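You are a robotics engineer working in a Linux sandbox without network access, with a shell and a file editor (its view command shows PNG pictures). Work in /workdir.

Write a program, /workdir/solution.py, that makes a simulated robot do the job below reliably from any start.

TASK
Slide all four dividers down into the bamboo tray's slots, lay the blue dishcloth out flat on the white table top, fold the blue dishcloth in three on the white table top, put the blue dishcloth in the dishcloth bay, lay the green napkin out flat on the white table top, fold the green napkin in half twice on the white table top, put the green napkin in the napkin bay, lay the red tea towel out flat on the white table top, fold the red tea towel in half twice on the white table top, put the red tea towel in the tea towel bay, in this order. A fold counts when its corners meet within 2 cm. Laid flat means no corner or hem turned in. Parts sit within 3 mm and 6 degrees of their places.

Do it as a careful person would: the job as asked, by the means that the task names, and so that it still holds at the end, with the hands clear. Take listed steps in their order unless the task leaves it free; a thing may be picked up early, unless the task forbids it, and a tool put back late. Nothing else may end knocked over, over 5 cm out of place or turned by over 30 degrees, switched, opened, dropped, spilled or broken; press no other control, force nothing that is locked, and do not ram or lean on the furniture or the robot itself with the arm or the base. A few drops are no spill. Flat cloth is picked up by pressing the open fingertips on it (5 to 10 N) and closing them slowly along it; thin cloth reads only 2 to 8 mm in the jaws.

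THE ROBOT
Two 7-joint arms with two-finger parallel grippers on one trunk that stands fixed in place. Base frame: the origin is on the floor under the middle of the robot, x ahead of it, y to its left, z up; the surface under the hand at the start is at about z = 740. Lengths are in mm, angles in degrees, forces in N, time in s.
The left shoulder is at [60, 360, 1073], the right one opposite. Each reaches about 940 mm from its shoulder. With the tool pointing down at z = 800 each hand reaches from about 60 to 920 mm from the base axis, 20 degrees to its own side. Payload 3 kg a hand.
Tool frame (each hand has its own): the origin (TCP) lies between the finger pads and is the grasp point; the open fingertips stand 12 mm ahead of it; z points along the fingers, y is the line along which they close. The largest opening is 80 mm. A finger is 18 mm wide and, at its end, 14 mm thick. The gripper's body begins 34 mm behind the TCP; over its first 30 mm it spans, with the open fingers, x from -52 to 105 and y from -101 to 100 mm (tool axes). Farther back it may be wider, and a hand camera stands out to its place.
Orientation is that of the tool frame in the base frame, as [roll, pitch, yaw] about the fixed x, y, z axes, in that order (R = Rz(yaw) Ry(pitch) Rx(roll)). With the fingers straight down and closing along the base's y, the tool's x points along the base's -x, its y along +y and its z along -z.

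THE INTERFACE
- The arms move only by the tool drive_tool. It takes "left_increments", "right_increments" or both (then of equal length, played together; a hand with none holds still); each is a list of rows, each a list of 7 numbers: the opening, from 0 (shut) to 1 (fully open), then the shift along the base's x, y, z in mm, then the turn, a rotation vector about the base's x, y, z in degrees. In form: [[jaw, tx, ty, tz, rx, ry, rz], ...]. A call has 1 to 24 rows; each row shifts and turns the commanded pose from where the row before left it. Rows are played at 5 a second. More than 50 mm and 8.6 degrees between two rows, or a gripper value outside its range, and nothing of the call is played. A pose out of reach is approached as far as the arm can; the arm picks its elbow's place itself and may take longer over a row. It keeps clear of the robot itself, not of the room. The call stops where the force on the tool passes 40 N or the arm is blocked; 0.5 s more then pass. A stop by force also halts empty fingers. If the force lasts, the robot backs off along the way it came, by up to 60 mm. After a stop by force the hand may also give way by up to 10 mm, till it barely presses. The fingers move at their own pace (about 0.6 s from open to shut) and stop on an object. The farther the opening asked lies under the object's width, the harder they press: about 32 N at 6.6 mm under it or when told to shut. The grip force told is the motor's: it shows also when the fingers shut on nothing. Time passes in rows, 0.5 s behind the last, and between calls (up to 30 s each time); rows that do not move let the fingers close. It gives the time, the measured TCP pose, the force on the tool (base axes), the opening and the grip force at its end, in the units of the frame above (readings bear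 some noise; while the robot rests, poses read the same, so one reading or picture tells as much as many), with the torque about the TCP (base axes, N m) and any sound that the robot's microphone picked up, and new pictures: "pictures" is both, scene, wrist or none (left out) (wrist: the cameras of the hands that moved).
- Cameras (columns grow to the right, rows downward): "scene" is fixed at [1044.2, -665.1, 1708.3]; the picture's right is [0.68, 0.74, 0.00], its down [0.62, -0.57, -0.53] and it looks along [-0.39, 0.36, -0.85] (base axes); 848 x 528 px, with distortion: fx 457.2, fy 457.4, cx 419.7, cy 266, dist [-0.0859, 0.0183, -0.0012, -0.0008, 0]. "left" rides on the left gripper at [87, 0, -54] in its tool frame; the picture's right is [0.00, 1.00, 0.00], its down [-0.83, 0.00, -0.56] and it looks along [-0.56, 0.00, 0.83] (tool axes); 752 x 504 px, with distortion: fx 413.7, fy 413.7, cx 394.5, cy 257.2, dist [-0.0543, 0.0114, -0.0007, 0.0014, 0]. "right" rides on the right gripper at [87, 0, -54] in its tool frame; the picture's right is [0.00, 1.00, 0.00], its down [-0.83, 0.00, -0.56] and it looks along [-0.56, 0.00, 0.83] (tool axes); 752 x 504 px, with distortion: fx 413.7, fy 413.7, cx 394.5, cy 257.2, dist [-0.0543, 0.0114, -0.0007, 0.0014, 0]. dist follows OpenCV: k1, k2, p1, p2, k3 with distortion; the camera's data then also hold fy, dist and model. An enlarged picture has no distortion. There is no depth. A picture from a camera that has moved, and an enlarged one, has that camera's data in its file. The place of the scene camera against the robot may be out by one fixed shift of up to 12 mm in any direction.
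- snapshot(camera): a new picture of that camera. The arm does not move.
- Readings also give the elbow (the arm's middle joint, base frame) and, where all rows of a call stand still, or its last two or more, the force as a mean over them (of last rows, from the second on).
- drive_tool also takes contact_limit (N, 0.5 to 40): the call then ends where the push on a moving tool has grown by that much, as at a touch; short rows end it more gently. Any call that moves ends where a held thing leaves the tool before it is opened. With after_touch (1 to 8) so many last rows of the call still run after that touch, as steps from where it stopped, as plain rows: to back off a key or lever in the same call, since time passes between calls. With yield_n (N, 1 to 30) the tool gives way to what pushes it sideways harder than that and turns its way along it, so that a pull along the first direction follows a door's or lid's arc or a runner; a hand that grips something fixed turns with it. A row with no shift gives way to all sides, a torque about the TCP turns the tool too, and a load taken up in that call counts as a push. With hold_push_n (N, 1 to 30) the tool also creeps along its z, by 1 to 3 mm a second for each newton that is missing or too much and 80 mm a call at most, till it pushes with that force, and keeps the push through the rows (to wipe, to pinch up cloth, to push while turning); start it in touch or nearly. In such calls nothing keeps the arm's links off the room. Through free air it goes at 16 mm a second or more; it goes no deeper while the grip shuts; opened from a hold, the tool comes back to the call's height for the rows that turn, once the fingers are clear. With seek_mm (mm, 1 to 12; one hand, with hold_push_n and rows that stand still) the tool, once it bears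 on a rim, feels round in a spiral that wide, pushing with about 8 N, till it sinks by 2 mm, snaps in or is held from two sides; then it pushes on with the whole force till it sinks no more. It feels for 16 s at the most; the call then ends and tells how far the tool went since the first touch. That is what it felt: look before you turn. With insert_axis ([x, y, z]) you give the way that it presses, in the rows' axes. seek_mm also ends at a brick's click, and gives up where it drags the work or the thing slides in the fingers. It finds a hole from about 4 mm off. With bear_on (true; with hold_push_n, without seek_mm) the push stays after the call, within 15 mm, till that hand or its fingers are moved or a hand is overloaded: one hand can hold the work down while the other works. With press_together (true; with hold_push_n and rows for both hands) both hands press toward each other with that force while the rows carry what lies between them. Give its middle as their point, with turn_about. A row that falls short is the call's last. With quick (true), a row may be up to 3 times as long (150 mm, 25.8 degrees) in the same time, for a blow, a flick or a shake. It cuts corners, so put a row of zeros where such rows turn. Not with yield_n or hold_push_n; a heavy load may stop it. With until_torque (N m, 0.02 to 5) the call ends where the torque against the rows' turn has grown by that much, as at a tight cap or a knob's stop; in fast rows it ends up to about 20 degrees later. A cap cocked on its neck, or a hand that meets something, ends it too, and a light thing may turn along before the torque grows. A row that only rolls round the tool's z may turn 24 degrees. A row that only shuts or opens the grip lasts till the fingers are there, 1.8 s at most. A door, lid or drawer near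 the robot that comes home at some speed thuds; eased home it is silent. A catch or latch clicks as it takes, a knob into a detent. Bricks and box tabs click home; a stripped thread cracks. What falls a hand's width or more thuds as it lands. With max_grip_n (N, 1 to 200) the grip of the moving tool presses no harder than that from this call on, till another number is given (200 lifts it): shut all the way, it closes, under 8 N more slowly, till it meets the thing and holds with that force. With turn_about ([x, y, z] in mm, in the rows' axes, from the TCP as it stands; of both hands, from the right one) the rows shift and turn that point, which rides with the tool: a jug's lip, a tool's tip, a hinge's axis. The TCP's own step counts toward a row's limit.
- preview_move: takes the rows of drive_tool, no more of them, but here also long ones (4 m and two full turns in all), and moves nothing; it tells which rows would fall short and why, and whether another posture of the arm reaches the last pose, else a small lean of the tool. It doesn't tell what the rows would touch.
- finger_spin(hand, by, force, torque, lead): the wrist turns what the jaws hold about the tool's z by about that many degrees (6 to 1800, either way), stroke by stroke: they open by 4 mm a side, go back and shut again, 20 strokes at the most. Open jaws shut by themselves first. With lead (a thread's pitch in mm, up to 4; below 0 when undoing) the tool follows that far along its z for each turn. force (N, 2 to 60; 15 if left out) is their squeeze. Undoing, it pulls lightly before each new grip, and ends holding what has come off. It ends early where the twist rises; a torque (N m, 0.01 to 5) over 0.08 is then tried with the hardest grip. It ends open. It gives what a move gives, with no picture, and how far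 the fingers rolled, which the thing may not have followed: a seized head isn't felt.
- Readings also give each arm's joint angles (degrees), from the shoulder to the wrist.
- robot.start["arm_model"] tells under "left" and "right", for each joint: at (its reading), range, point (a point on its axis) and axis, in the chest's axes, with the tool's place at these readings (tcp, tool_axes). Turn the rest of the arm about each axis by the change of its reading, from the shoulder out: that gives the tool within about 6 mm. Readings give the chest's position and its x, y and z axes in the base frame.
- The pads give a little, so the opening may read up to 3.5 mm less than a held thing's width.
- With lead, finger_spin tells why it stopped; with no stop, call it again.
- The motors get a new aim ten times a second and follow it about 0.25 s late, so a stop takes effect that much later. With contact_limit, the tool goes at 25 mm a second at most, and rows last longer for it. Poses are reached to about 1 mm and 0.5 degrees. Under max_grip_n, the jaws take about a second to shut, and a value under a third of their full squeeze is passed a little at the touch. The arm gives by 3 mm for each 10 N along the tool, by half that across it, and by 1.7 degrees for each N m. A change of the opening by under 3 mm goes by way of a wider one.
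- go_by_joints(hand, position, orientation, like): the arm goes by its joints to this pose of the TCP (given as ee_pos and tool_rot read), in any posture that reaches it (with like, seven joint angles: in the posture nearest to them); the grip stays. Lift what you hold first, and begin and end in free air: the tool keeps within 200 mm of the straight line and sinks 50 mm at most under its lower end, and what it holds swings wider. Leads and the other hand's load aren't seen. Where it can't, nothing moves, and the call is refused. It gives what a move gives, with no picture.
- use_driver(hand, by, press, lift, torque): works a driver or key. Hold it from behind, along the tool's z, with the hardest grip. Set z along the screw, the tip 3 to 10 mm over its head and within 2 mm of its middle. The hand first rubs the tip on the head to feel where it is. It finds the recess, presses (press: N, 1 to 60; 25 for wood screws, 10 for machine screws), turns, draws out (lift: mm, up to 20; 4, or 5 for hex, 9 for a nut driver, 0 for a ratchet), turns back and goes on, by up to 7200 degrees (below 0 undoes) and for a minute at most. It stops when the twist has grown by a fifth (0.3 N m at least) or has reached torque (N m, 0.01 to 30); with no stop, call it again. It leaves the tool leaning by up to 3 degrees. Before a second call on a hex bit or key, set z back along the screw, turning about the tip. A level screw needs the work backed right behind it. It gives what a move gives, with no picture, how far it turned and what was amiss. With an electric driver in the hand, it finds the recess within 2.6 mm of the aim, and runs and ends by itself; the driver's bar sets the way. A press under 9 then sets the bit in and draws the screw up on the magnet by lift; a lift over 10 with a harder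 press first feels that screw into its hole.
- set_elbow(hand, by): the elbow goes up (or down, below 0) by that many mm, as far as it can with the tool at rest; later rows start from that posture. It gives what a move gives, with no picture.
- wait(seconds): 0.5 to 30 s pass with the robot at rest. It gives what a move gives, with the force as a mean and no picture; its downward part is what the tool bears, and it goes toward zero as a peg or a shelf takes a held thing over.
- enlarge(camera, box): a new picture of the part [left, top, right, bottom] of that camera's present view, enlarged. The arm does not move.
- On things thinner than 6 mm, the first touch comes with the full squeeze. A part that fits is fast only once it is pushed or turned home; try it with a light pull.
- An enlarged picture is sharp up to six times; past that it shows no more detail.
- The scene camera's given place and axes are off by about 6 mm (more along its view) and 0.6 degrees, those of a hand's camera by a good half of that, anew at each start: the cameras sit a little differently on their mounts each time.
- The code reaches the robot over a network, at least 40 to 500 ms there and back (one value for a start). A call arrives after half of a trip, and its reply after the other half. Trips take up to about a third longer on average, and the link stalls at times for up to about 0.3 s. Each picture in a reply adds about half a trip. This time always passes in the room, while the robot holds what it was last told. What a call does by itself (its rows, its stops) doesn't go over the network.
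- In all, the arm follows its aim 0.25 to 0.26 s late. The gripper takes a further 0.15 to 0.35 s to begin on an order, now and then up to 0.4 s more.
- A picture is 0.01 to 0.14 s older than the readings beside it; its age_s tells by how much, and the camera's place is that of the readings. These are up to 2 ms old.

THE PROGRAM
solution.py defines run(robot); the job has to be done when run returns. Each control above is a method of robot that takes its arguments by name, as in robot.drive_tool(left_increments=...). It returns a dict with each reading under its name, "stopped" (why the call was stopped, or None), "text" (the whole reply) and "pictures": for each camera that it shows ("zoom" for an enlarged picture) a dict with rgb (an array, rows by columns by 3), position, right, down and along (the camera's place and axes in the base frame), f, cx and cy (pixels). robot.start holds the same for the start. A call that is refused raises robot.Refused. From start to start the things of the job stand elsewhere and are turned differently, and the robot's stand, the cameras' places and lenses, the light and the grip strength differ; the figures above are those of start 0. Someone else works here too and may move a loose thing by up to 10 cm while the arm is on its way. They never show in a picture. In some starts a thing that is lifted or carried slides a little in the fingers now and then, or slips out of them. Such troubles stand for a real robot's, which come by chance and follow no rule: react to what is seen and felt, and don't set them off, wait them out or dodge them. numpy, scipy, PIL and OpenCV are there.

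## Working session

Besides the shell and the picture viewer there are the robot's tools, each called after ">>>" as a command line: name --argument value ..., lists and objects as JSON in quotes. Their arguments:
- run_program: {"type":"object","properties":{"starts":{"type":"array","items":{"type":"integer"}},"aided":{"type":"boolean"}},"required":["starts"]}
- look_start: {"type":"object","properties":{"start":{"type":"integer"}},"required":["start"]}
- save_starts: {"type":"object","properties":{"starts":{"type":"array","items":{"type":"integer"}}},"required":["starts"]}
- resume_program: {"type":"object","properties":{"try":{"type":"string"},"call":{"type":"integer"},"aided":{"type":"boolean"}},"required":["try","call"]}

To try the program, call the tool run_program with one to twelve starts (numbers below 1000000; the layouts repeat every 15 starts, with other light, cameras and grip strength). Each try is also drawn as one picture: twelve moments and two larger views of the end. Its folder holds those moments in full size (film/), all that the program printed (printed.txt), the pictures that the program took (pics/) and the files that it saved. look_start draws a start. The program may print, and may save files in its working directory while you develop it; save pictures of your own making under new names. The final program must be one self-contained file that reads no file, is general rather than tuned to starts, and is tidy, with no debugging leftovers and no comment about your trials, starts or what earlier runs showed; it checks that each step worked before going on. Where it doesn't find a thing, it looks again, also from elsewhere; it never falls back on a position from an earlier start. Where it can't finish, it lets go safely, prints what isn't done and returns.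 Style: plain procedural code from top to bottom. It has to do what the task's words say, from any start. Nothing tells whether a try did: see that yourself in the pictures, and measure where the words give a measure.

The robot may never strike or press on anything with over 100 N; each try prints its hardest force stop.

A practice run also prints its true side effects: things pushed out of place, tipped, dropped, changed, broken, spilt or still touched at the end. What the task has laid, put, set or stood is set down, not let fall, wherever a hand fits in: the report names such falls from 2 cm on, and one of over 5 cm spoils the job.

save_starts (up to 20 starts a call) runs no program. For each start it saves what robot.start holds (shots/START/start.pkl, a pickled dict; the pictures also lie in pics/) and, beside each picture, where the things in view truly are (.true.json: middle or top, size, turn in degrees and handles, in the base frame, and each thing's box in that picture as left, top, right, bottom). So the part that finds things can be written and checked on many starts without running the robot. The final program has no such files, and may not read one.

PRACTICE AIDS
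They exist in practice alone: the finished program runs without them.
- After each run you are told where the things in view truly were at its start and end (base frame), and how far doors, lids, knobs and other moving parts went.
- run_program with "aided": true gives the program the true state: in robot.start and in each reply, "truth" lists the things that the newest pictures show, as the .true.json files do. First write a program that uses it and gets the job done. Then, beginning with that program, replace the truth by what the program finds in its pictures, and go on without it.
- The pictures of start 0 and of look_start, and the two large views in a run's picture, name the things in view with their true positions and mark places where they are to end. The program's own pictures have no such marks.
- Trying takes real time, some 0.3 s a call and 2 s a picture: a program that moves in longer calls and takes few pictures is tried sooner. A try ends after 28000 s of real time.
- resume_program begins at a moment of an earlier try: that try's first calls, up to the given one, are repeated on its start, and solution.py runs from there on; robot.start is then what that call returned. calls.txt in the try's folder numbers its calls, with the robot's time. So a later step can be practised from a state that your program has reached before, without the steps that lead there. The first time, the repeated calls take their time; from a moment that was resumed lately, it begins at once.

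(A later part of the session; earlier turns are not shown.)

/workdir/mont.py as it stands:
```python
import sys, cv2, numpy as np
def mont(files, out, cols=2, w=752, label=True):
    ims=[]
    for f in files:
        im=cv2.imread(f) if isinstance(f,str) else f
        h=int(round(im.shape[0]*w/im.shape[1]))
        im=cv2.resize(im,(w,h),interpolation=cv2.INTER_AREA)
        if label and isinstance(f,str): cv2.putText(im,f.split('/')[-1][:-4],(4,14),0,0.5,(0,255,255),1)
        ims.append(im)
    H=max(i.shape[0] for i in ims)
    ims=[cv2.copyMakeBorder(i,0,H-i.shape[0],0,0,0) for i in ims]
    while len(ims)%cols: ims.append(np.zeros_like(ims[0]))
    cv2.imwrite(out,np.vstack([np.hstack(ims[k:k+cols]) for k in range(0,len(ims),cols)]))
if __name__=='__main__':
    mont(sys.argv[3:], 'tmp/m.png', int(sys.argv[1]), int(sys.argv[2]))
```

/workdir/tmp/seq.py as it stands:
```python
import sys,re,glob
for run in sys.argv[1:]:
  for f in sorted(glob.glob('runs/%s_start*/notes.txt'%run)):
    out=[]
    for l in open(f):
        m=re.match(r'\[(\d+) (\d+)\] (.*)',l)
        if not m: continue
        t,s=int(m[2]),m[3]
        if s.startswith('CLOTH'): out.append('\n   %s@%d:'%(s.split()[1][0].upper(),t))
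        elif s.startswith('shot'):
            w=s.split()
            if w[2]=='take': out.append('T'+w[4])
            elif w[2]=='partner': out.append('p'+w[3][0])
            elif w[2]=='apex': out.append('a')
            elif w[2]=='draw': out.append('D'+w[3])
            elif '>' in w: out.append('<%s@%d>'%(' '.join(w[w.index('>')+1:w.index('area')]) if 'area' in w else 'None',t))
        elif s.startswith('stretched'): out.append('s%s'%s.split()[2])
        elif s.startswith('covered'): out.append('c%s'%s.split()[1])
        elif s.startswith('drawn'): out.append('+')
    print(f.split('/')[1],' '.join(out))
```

View /workdir/tmp/m.png

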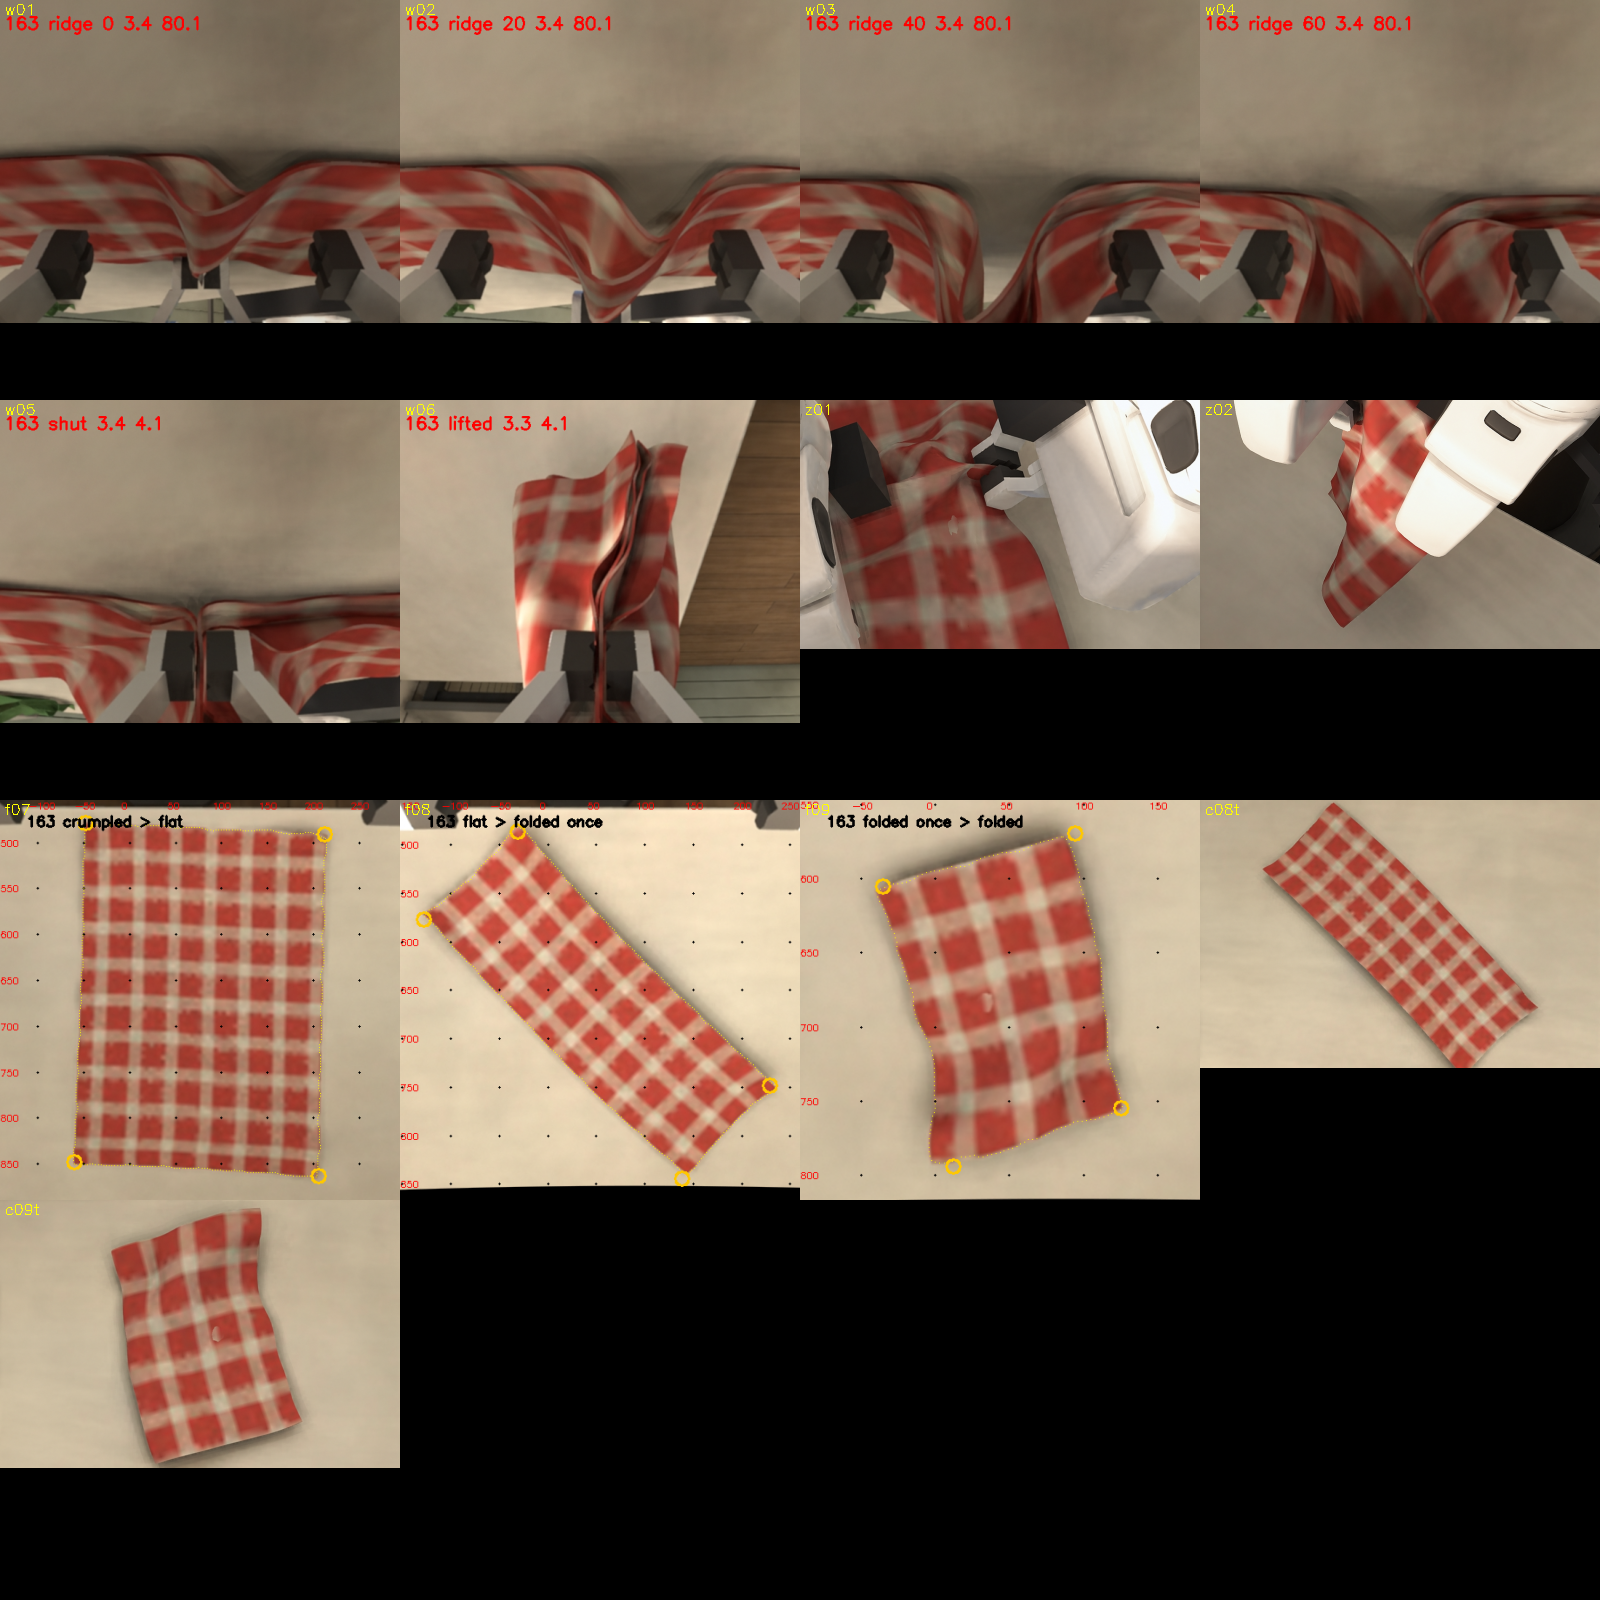

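```bash
cd /workdir && grep -A8 Traceback runs/037_start163/notes.txt | tail -5; python3 tmp/seq.py 036; python3 tmp/seq.py 035; F=$(grep -E "shot [0-9]+ take [0-9]+ (0.9|1.0|0.8)" runs/037_start*/notes.txt | sed -E 's#(runs/037_start[0-9]+)/notes.txt.* shot ([0-9]+) .*#\1 \2#' | while read d n; do printf "%s/r%02d.png " $d $n; done); python3 mont.py 4 400 $F
```

```text
  File "/workdir/src/h_folding.py", line 294, in put_away
    put_in_bay(name, near)
    ~~~~~~~~~~^^^^^^^^^^^^
  File "/workdir/src/h_folding.py", line 245, in put_in_bay
    slide_tray(state["tray"] - [bay_place(name)[0] - FARTHEST_BAY, 0, 0, 0, 0, 0])
036_start144 
   G@207: T0.32 pF s202 c1.0 D0.74 + T0.96 s231 c1.0 D0.83 + <flat@334> <folded once@363> <folded once@385> <crumpled@419> T0.31 pF s197 c0.0 pT s291 a s170 c0.97 T0.51 pF s302 a s188 c1.0 D0.68 + T0.96
036_start145 
   R@292: T0.20 pF s390 a s221 c0.88 D0.69 D0.70 T0.70 pF s404 a pF s434 a s219 c1.0 D0.87 + <flat@542> <folded once@571> <folded@610> <crumpled@657> T0.28 pF
036_start146 
   G@189: T0.32 pF s208 c0.9 T0.52 pF s246 pT s243 c0.71 pF s229 c0.7 pT s209 c0.17 pF s194 c0.59 pT s194 c1.0 D0.56 + T0.82 pF s204 c0.65 pT s254 pF s315 a
036_start147 
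   R@356: T0.19 pF s433 a s340 c1.0 D0.81 + <flat@468> <crumpled@499> T0.70 s206 c0.99 D0.76 + D0.91 + T0.96 pF s435 a s293 pF s424 a
036_start148 
   G@260: T0.34 pF s336 a s185 c0.29 pF s334 a s180 c0.35 pF s334 a s188 c0.16 T0.20 pF pT pF pT pF pT T0.15 pF pT pF
036_start149 
   R@265: T0.19 pF s433 a s323 c1.0 D0.80 + <flat@385> <folded once@415> <crumpled@443> T0.21 pF s268 c0.09 pT s425 a s186 c1.0 D0.76 + D1.00 + T1.01 s237 c1.0 D0.86 + D1.02 + T1.02
036_start150 
   G@345: T0.26 pF s335 a s178 c0.37 pF s337 a s197 c0.21 pF s230 c1.0 D0.78 + <flat@603> <folded once@634> <crumpled@673> T0.29 T0.29 pF
036_start151 
   R@324: T0.26 s318 c0.75 pT s420 a s317 c1.0 D0.75 + <flat@468> <crumpled@500> T0.50 pF s432 a s355 c0.91 D0.64 + T1.01 s339 c1.0 D0.81 + T1.03 s334 c1.0 D0.81
036_start152 
   G@204: T0.29 s330 a s179 c0.99 D0.71 + <flat@293> <crumpled@319> T0.50 pF s226 c0.0 pT s206 c0.0 pF s194 c0.18 pT s241 c0.4 pF s200 c0.17 pT pT s216 c0.34 T0.27 pF
036_start153 
   R@256: T0.20 pF s432 a s215 c1.0 D0.84 + D0.98 + T1.00 T1.00 pF s433 a a s214 c0.87 D0.59 D0.59 T0.59 pF s432 a a s360 c0.48 pF s433 a s317 c1.0
036_start154 
   G@249: T0.35 pF s251 pF s339 a s174 c0.33 pT s184 c1.0 D0.75 + <flat@429> <folded once@453> <crumpled@488> T0.33 pF s267 pT s236 c0.04 pF s250 pT s214 c0.58 pF
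036_start155 
   R@248: T0.19 pF s328 c0.6 pT pT s413 a s320 c0.98 D0.66 + T0.91 s336 c1.0 D0.79 + T0.94 s243 c0.63 pT pT pT s351 c0.5 pF s430 a s338 c0.4 pF
035_start138 
```

View /workdir/tmp/m.png

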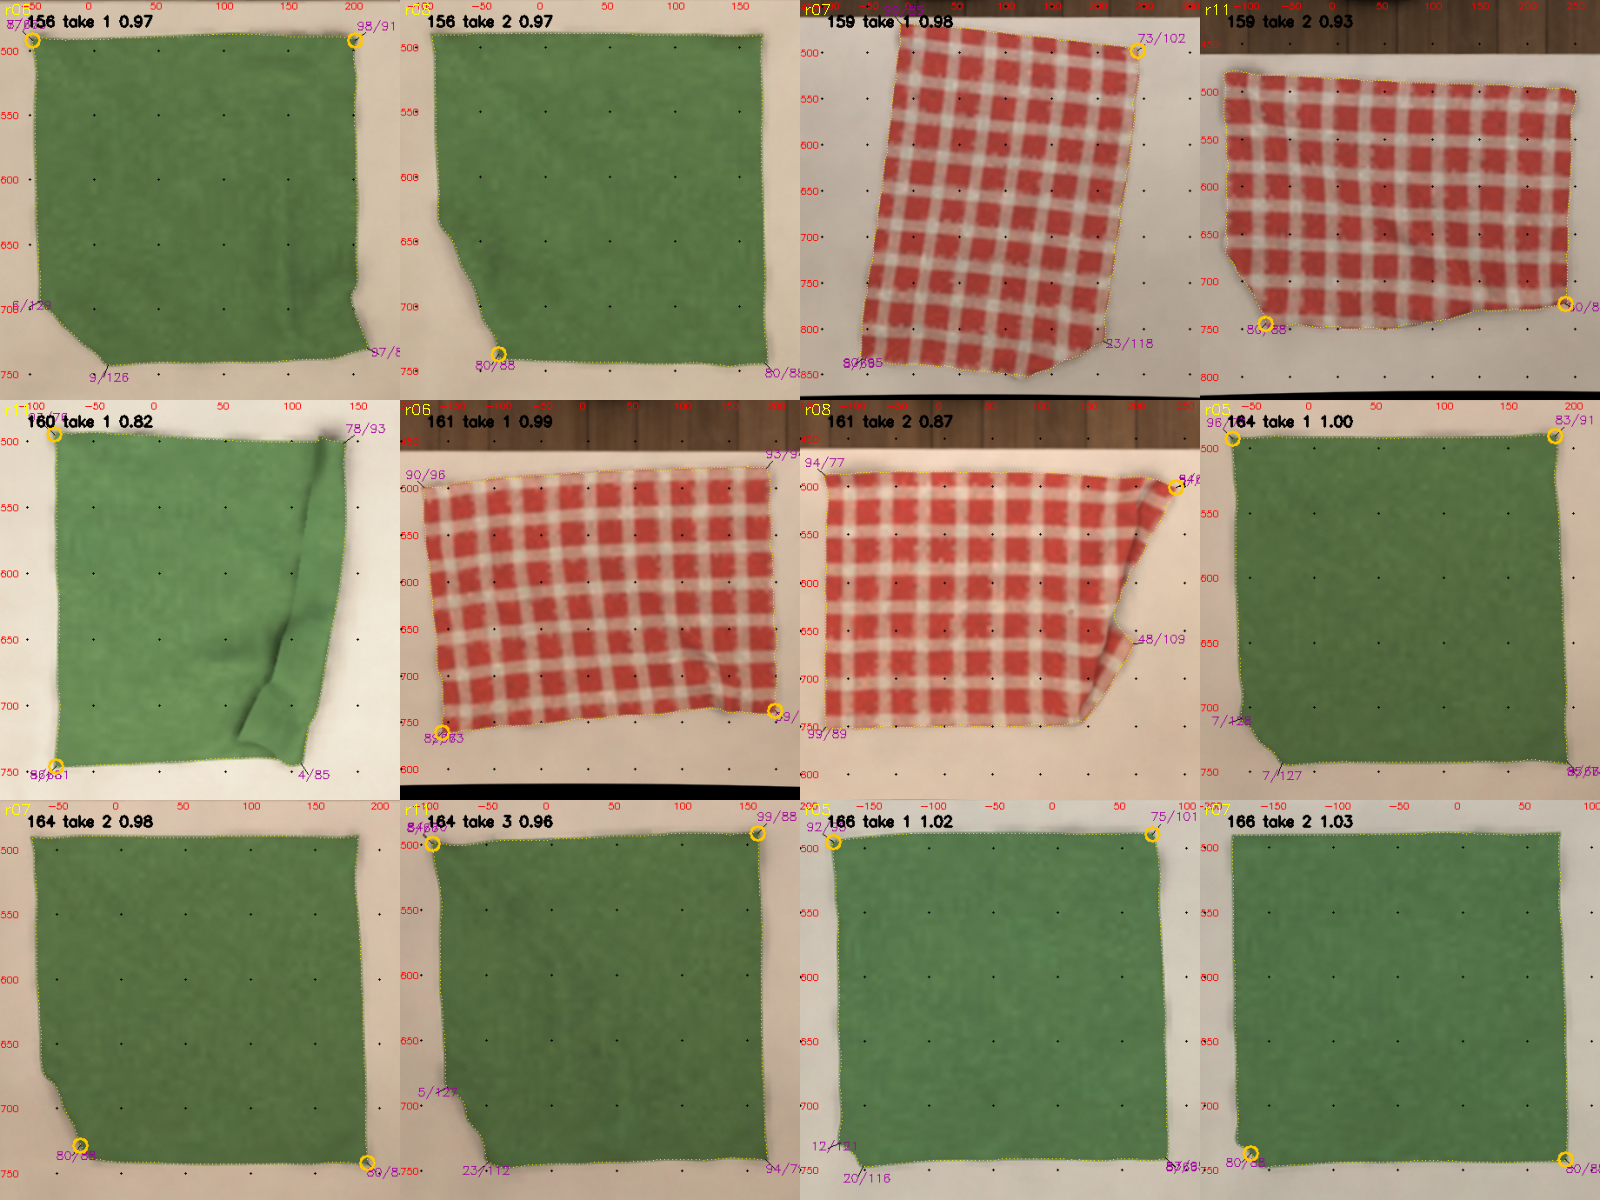

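```bash
cd /workdir && F=$(grep -E "shot [0-9]+ take [0-9]+ (0.9|1.0|0.8)" runs/037_start*/notes.txt | sed -E 's#(runs/037_start[0-9]+)/notes.txt.* shot ([0-9]+) .*#\1 \2#' | while read d n; do printf "%s/r%02d.png " $d $((n-1)); done); python3 mont.py 4 400 $F
```

```text
(no output)
```

View /workdir/tmp/m.png

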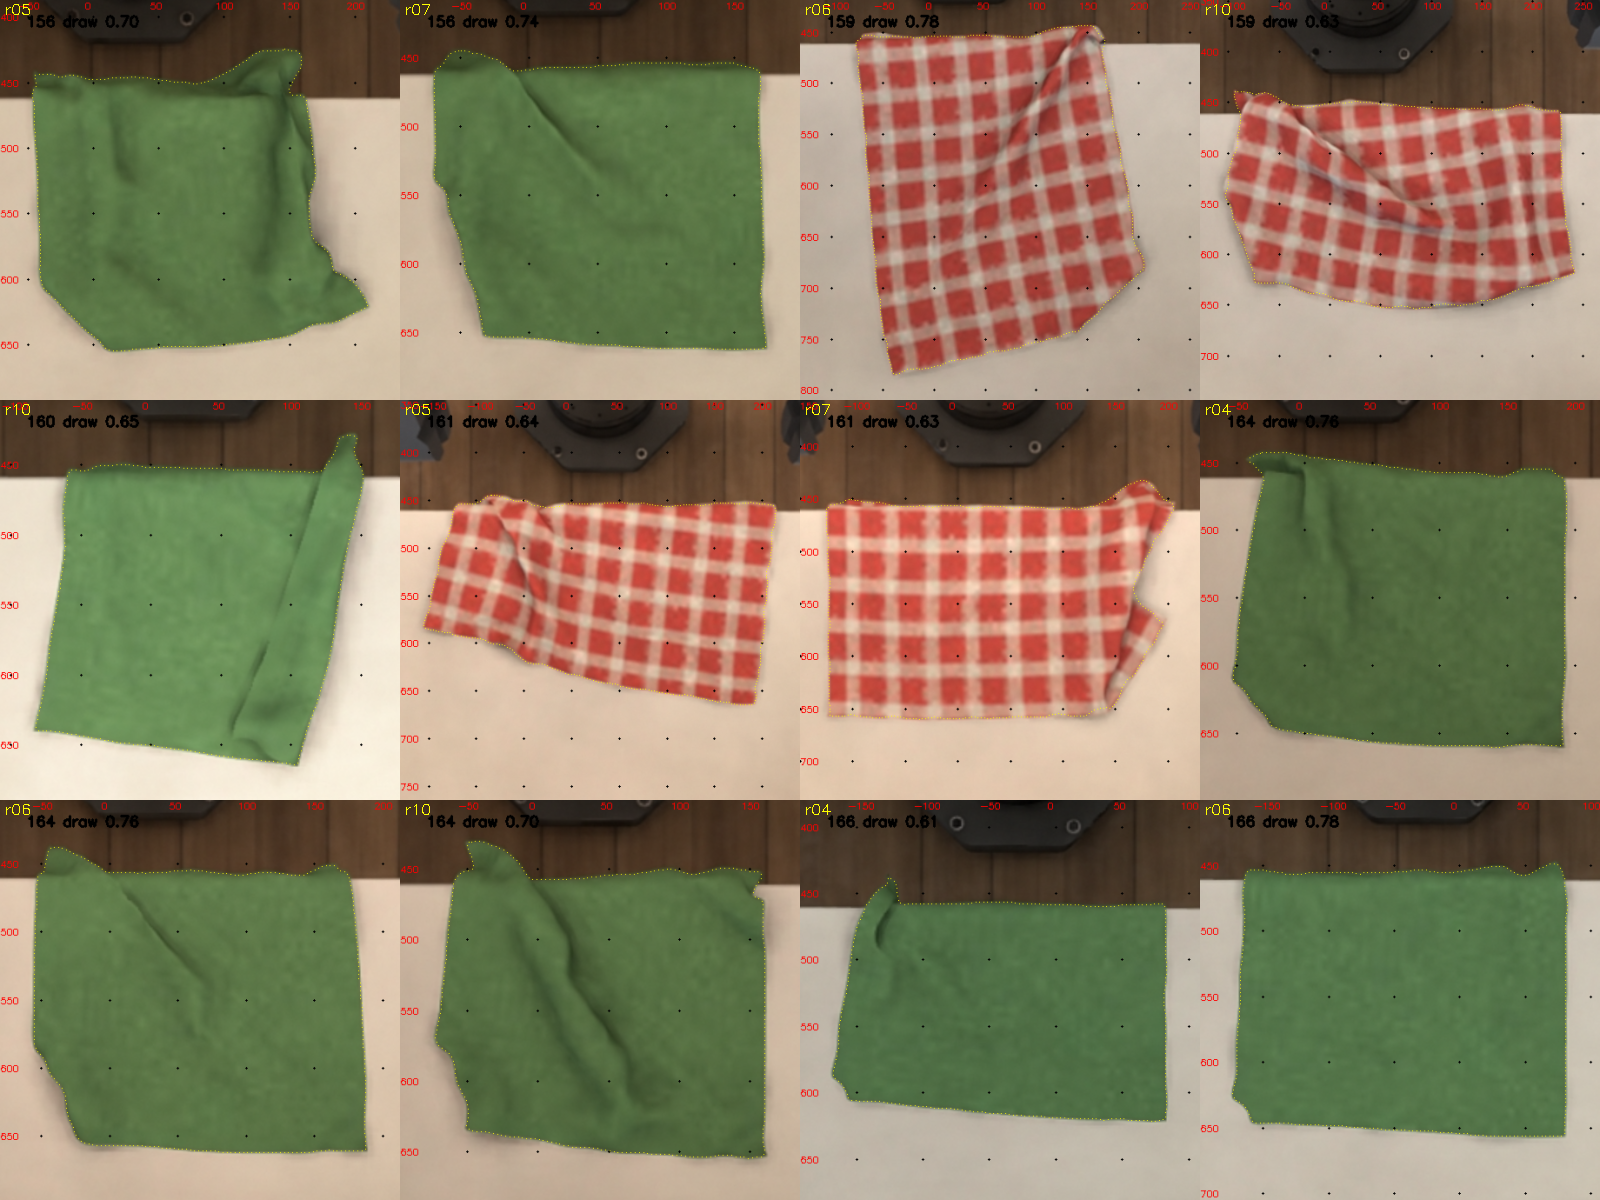

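```bash
cd /workdir && cat > tmp/cov.py <<'E'
import sys,glob,re,cv2,numpy as np
ims=[]
for d in sorted(glob.glob('runs/%s_start*'%sys.argv[1])):
    t=open(d+'/notes.txt').read()
    cs=[];last=''
    for l in t.split('\n'):
        if ' stretched ' in l: last=l.split('stretched')[1][:24]
        if ' covered ' in l: cs.append((float(l.split()[3]),last))
    ps=sorted(glob.glob(d+'/pics/*_scene.png'))[1:]
    if len(ps)>len(cs): ps=ps[:len(cs)]
    for (c,s),p in zip(cs,ps):
        if float(sys.argv[2])<=c<float(sys.argv[3]):
            im=cv2.imread(p)[110:330,330:660]; im=cv2.resize(im,(400,267),interpolation=cv2.INTER_CUBIC)
            cv2.putText(im,'%s c%.2f %s'%(d[-3:],c,s),(3,15),0,0.5,(0,255,255),1); ims.append(im)
while len(ims)%4: ims.append(ims[0]*0)
cv2.imwrite('tmp/m.png',np.vstack([np.hstack(ims[i:i+4]) for i in range(0,len(ims),4)]))
E
python3 tmp/cov.py 037 0 0.95; awk '{print $1,$3,$5}' runs/037_start166/calls.log | awk 'NR%12==0' | tr '\n' ';'; nproc
```

```text
12 55 38.4;24 150 83.3;36 276 127.8;48 380 162.4;60 484 199.0;72 555 228.3;84 623 None;96 677 290.6;108 770 330.1;120 845 366.5;132 905 396.9;144 972 None;2
```

View /workdir/tmp/m.png

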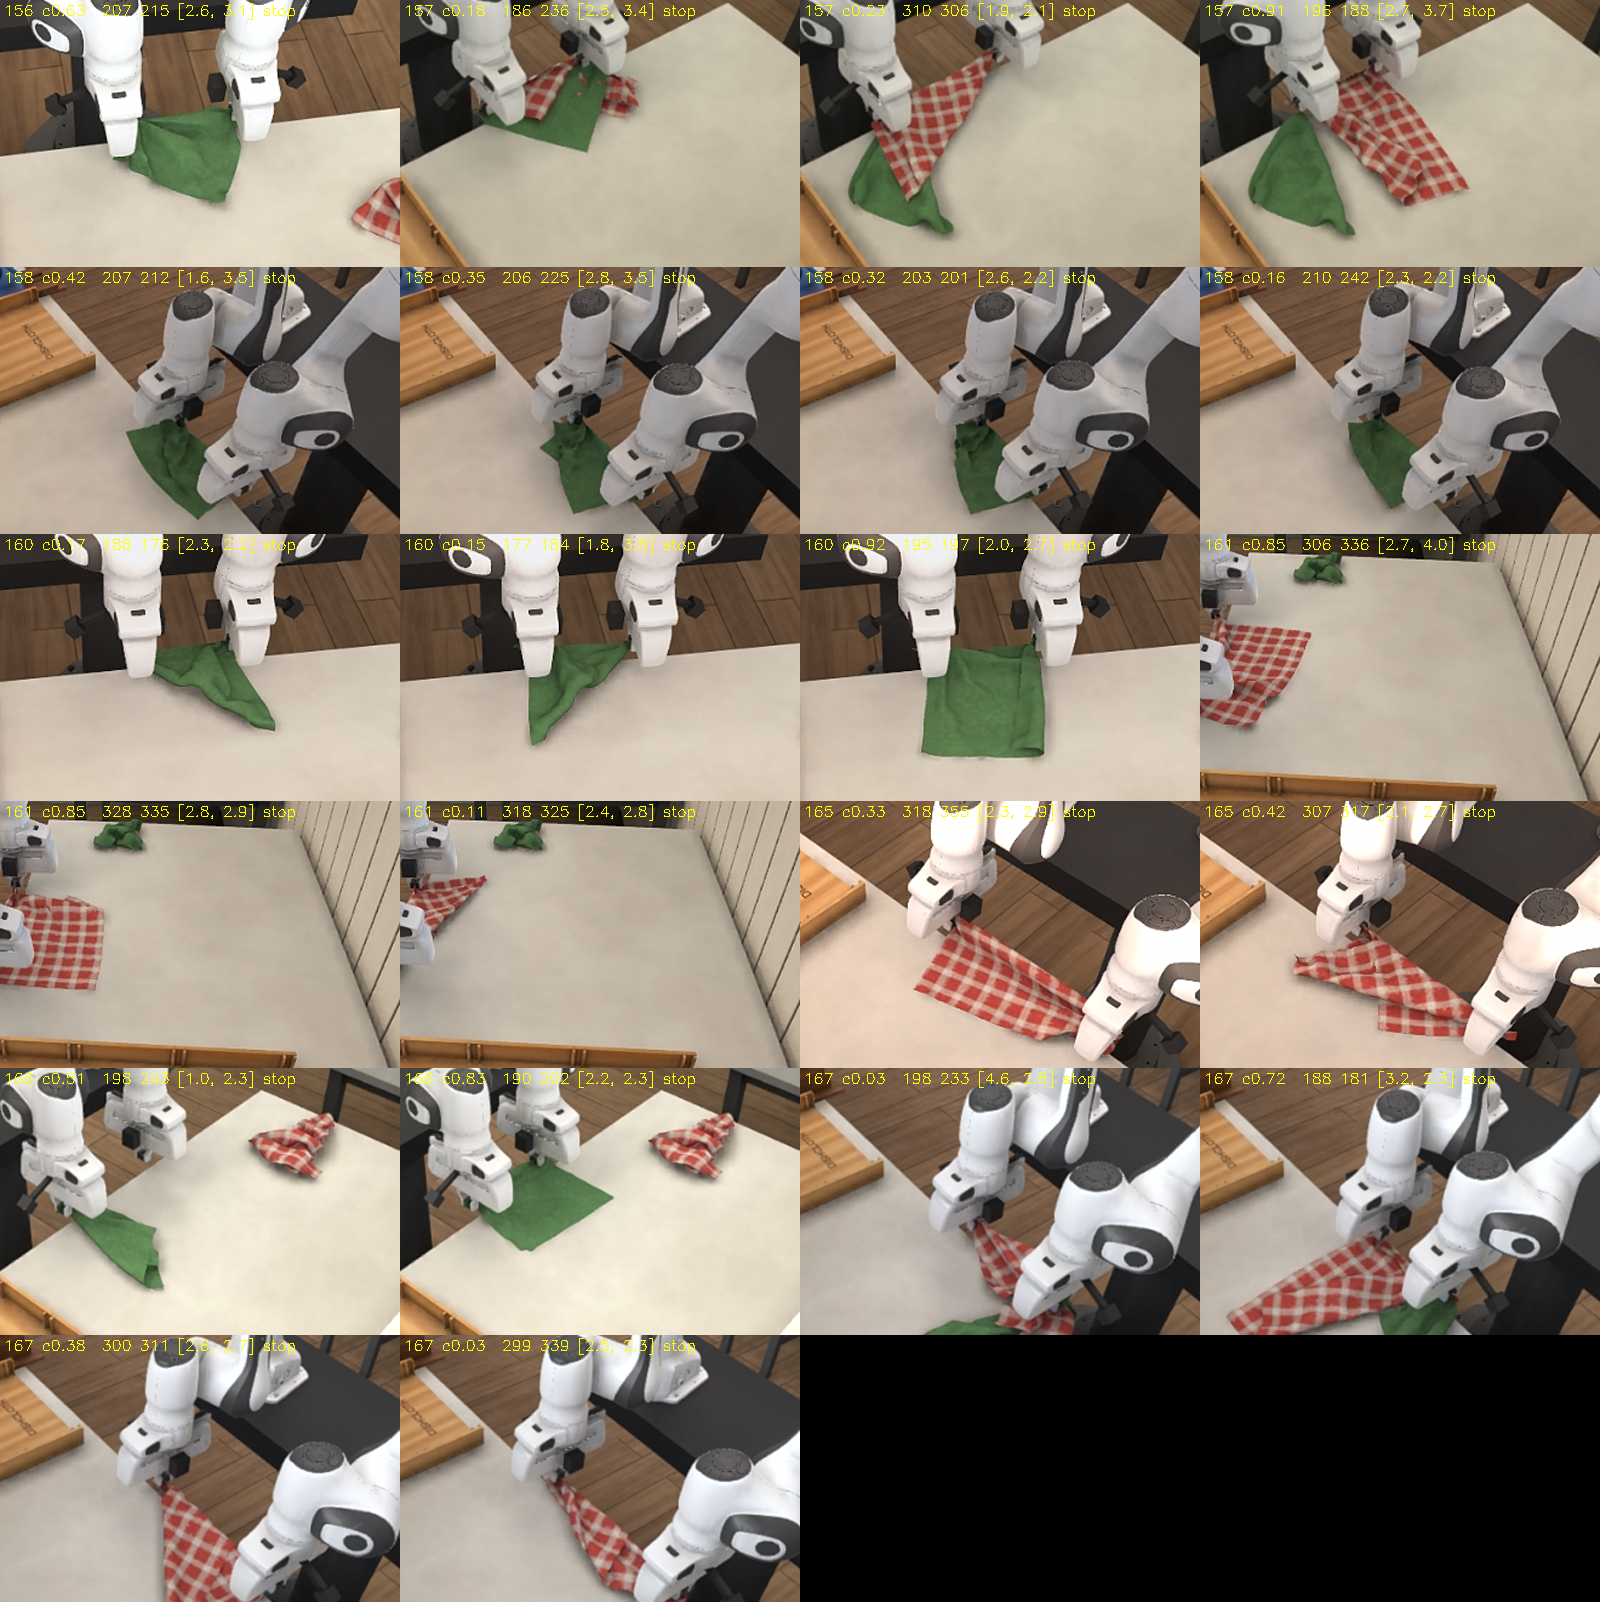

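```bash
cd /workdir && for d in runs/037_start*; do tail -n 3 $d/calls.log | grep -v None | tail -1 | awk '{printf "%s/%s ", $3,$5}'; done; cat > tmp/apx.py <<'E'
import sys,glob,re,cv2,numpy as np
ims=[]
for d in sorted(glob.glob('runs/%s_start*'%sys.argv[1])):
    L=open(d+'/notes.txt').read().split('\n')
    if sys.argv[2] not in ' '.join(l for l in L if 'CLOTH' in l): continue
    for i,l in enumerate(L):
        m=re.search(r'shot (\d+) %s'%sys.argv[3],l)
        if m:
            txt=''
            for n in L[i+1:]:
                if ' shot ' in n: break
                if ' stretched ' in n: txt+=' s'+n.split('stretched')[1][4:20]
                if ' covered ' in n: txt+=' c'+n.split()[3]
            im=cv2.resize(cv2.imread(d+'/r%02d.png'%int(m.group(1))),(320,320),interpolation=cv2.INTER_AREA)
            cv2.putText(im,txt,(3,310),0,0.55,(255,0,0),2); ims.append(im)
ims=ims[:25]
while len(ims)%5: ims.append(ims[0]*0)
cv2.imwrite('tmp/m.png',np.vstack([np.hstack(ims[i:i+5]) for i in range(0,len(ims),5)]))
E
python3 tmp/apx.py '03[67]' red apex
```

```text
1066/405.5 1344/400.5 1104/400.1 1200/401.6 987/401.1 1155/403.4 33/18.2 948/312.1 934/406.2 1144/402.0 1022/444.8 1528/400.3 
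```

View /workdir/tmp/m.png

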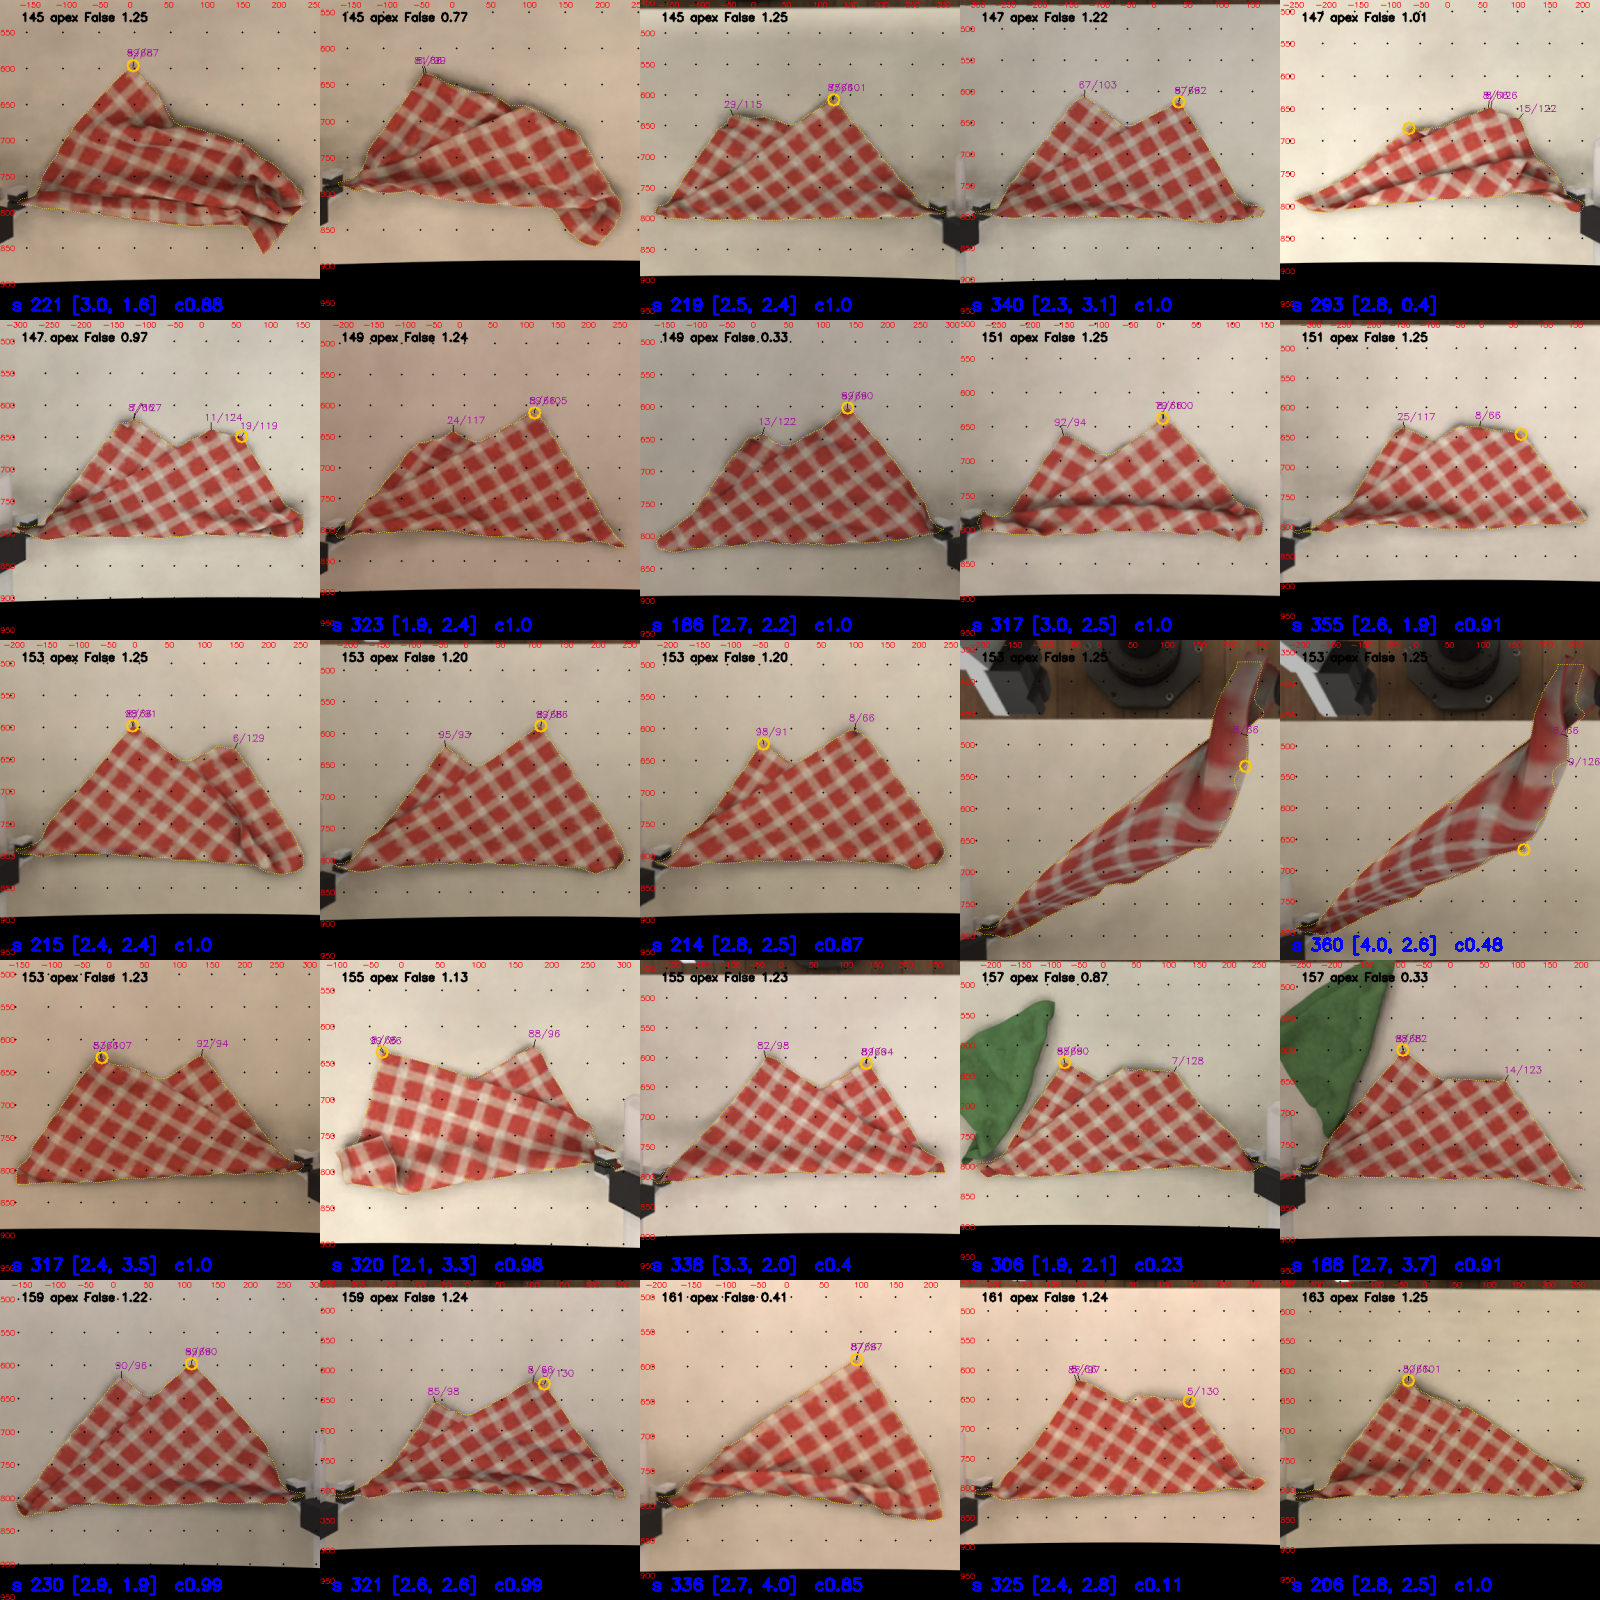

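```bash
cd /workdir && python3 tmp/apx.py '03[67]' green apex; cp tmp/m.png tmp/m2.png;  python3 tmp/apx.py '037' green partner
```

```text
(no output)
```

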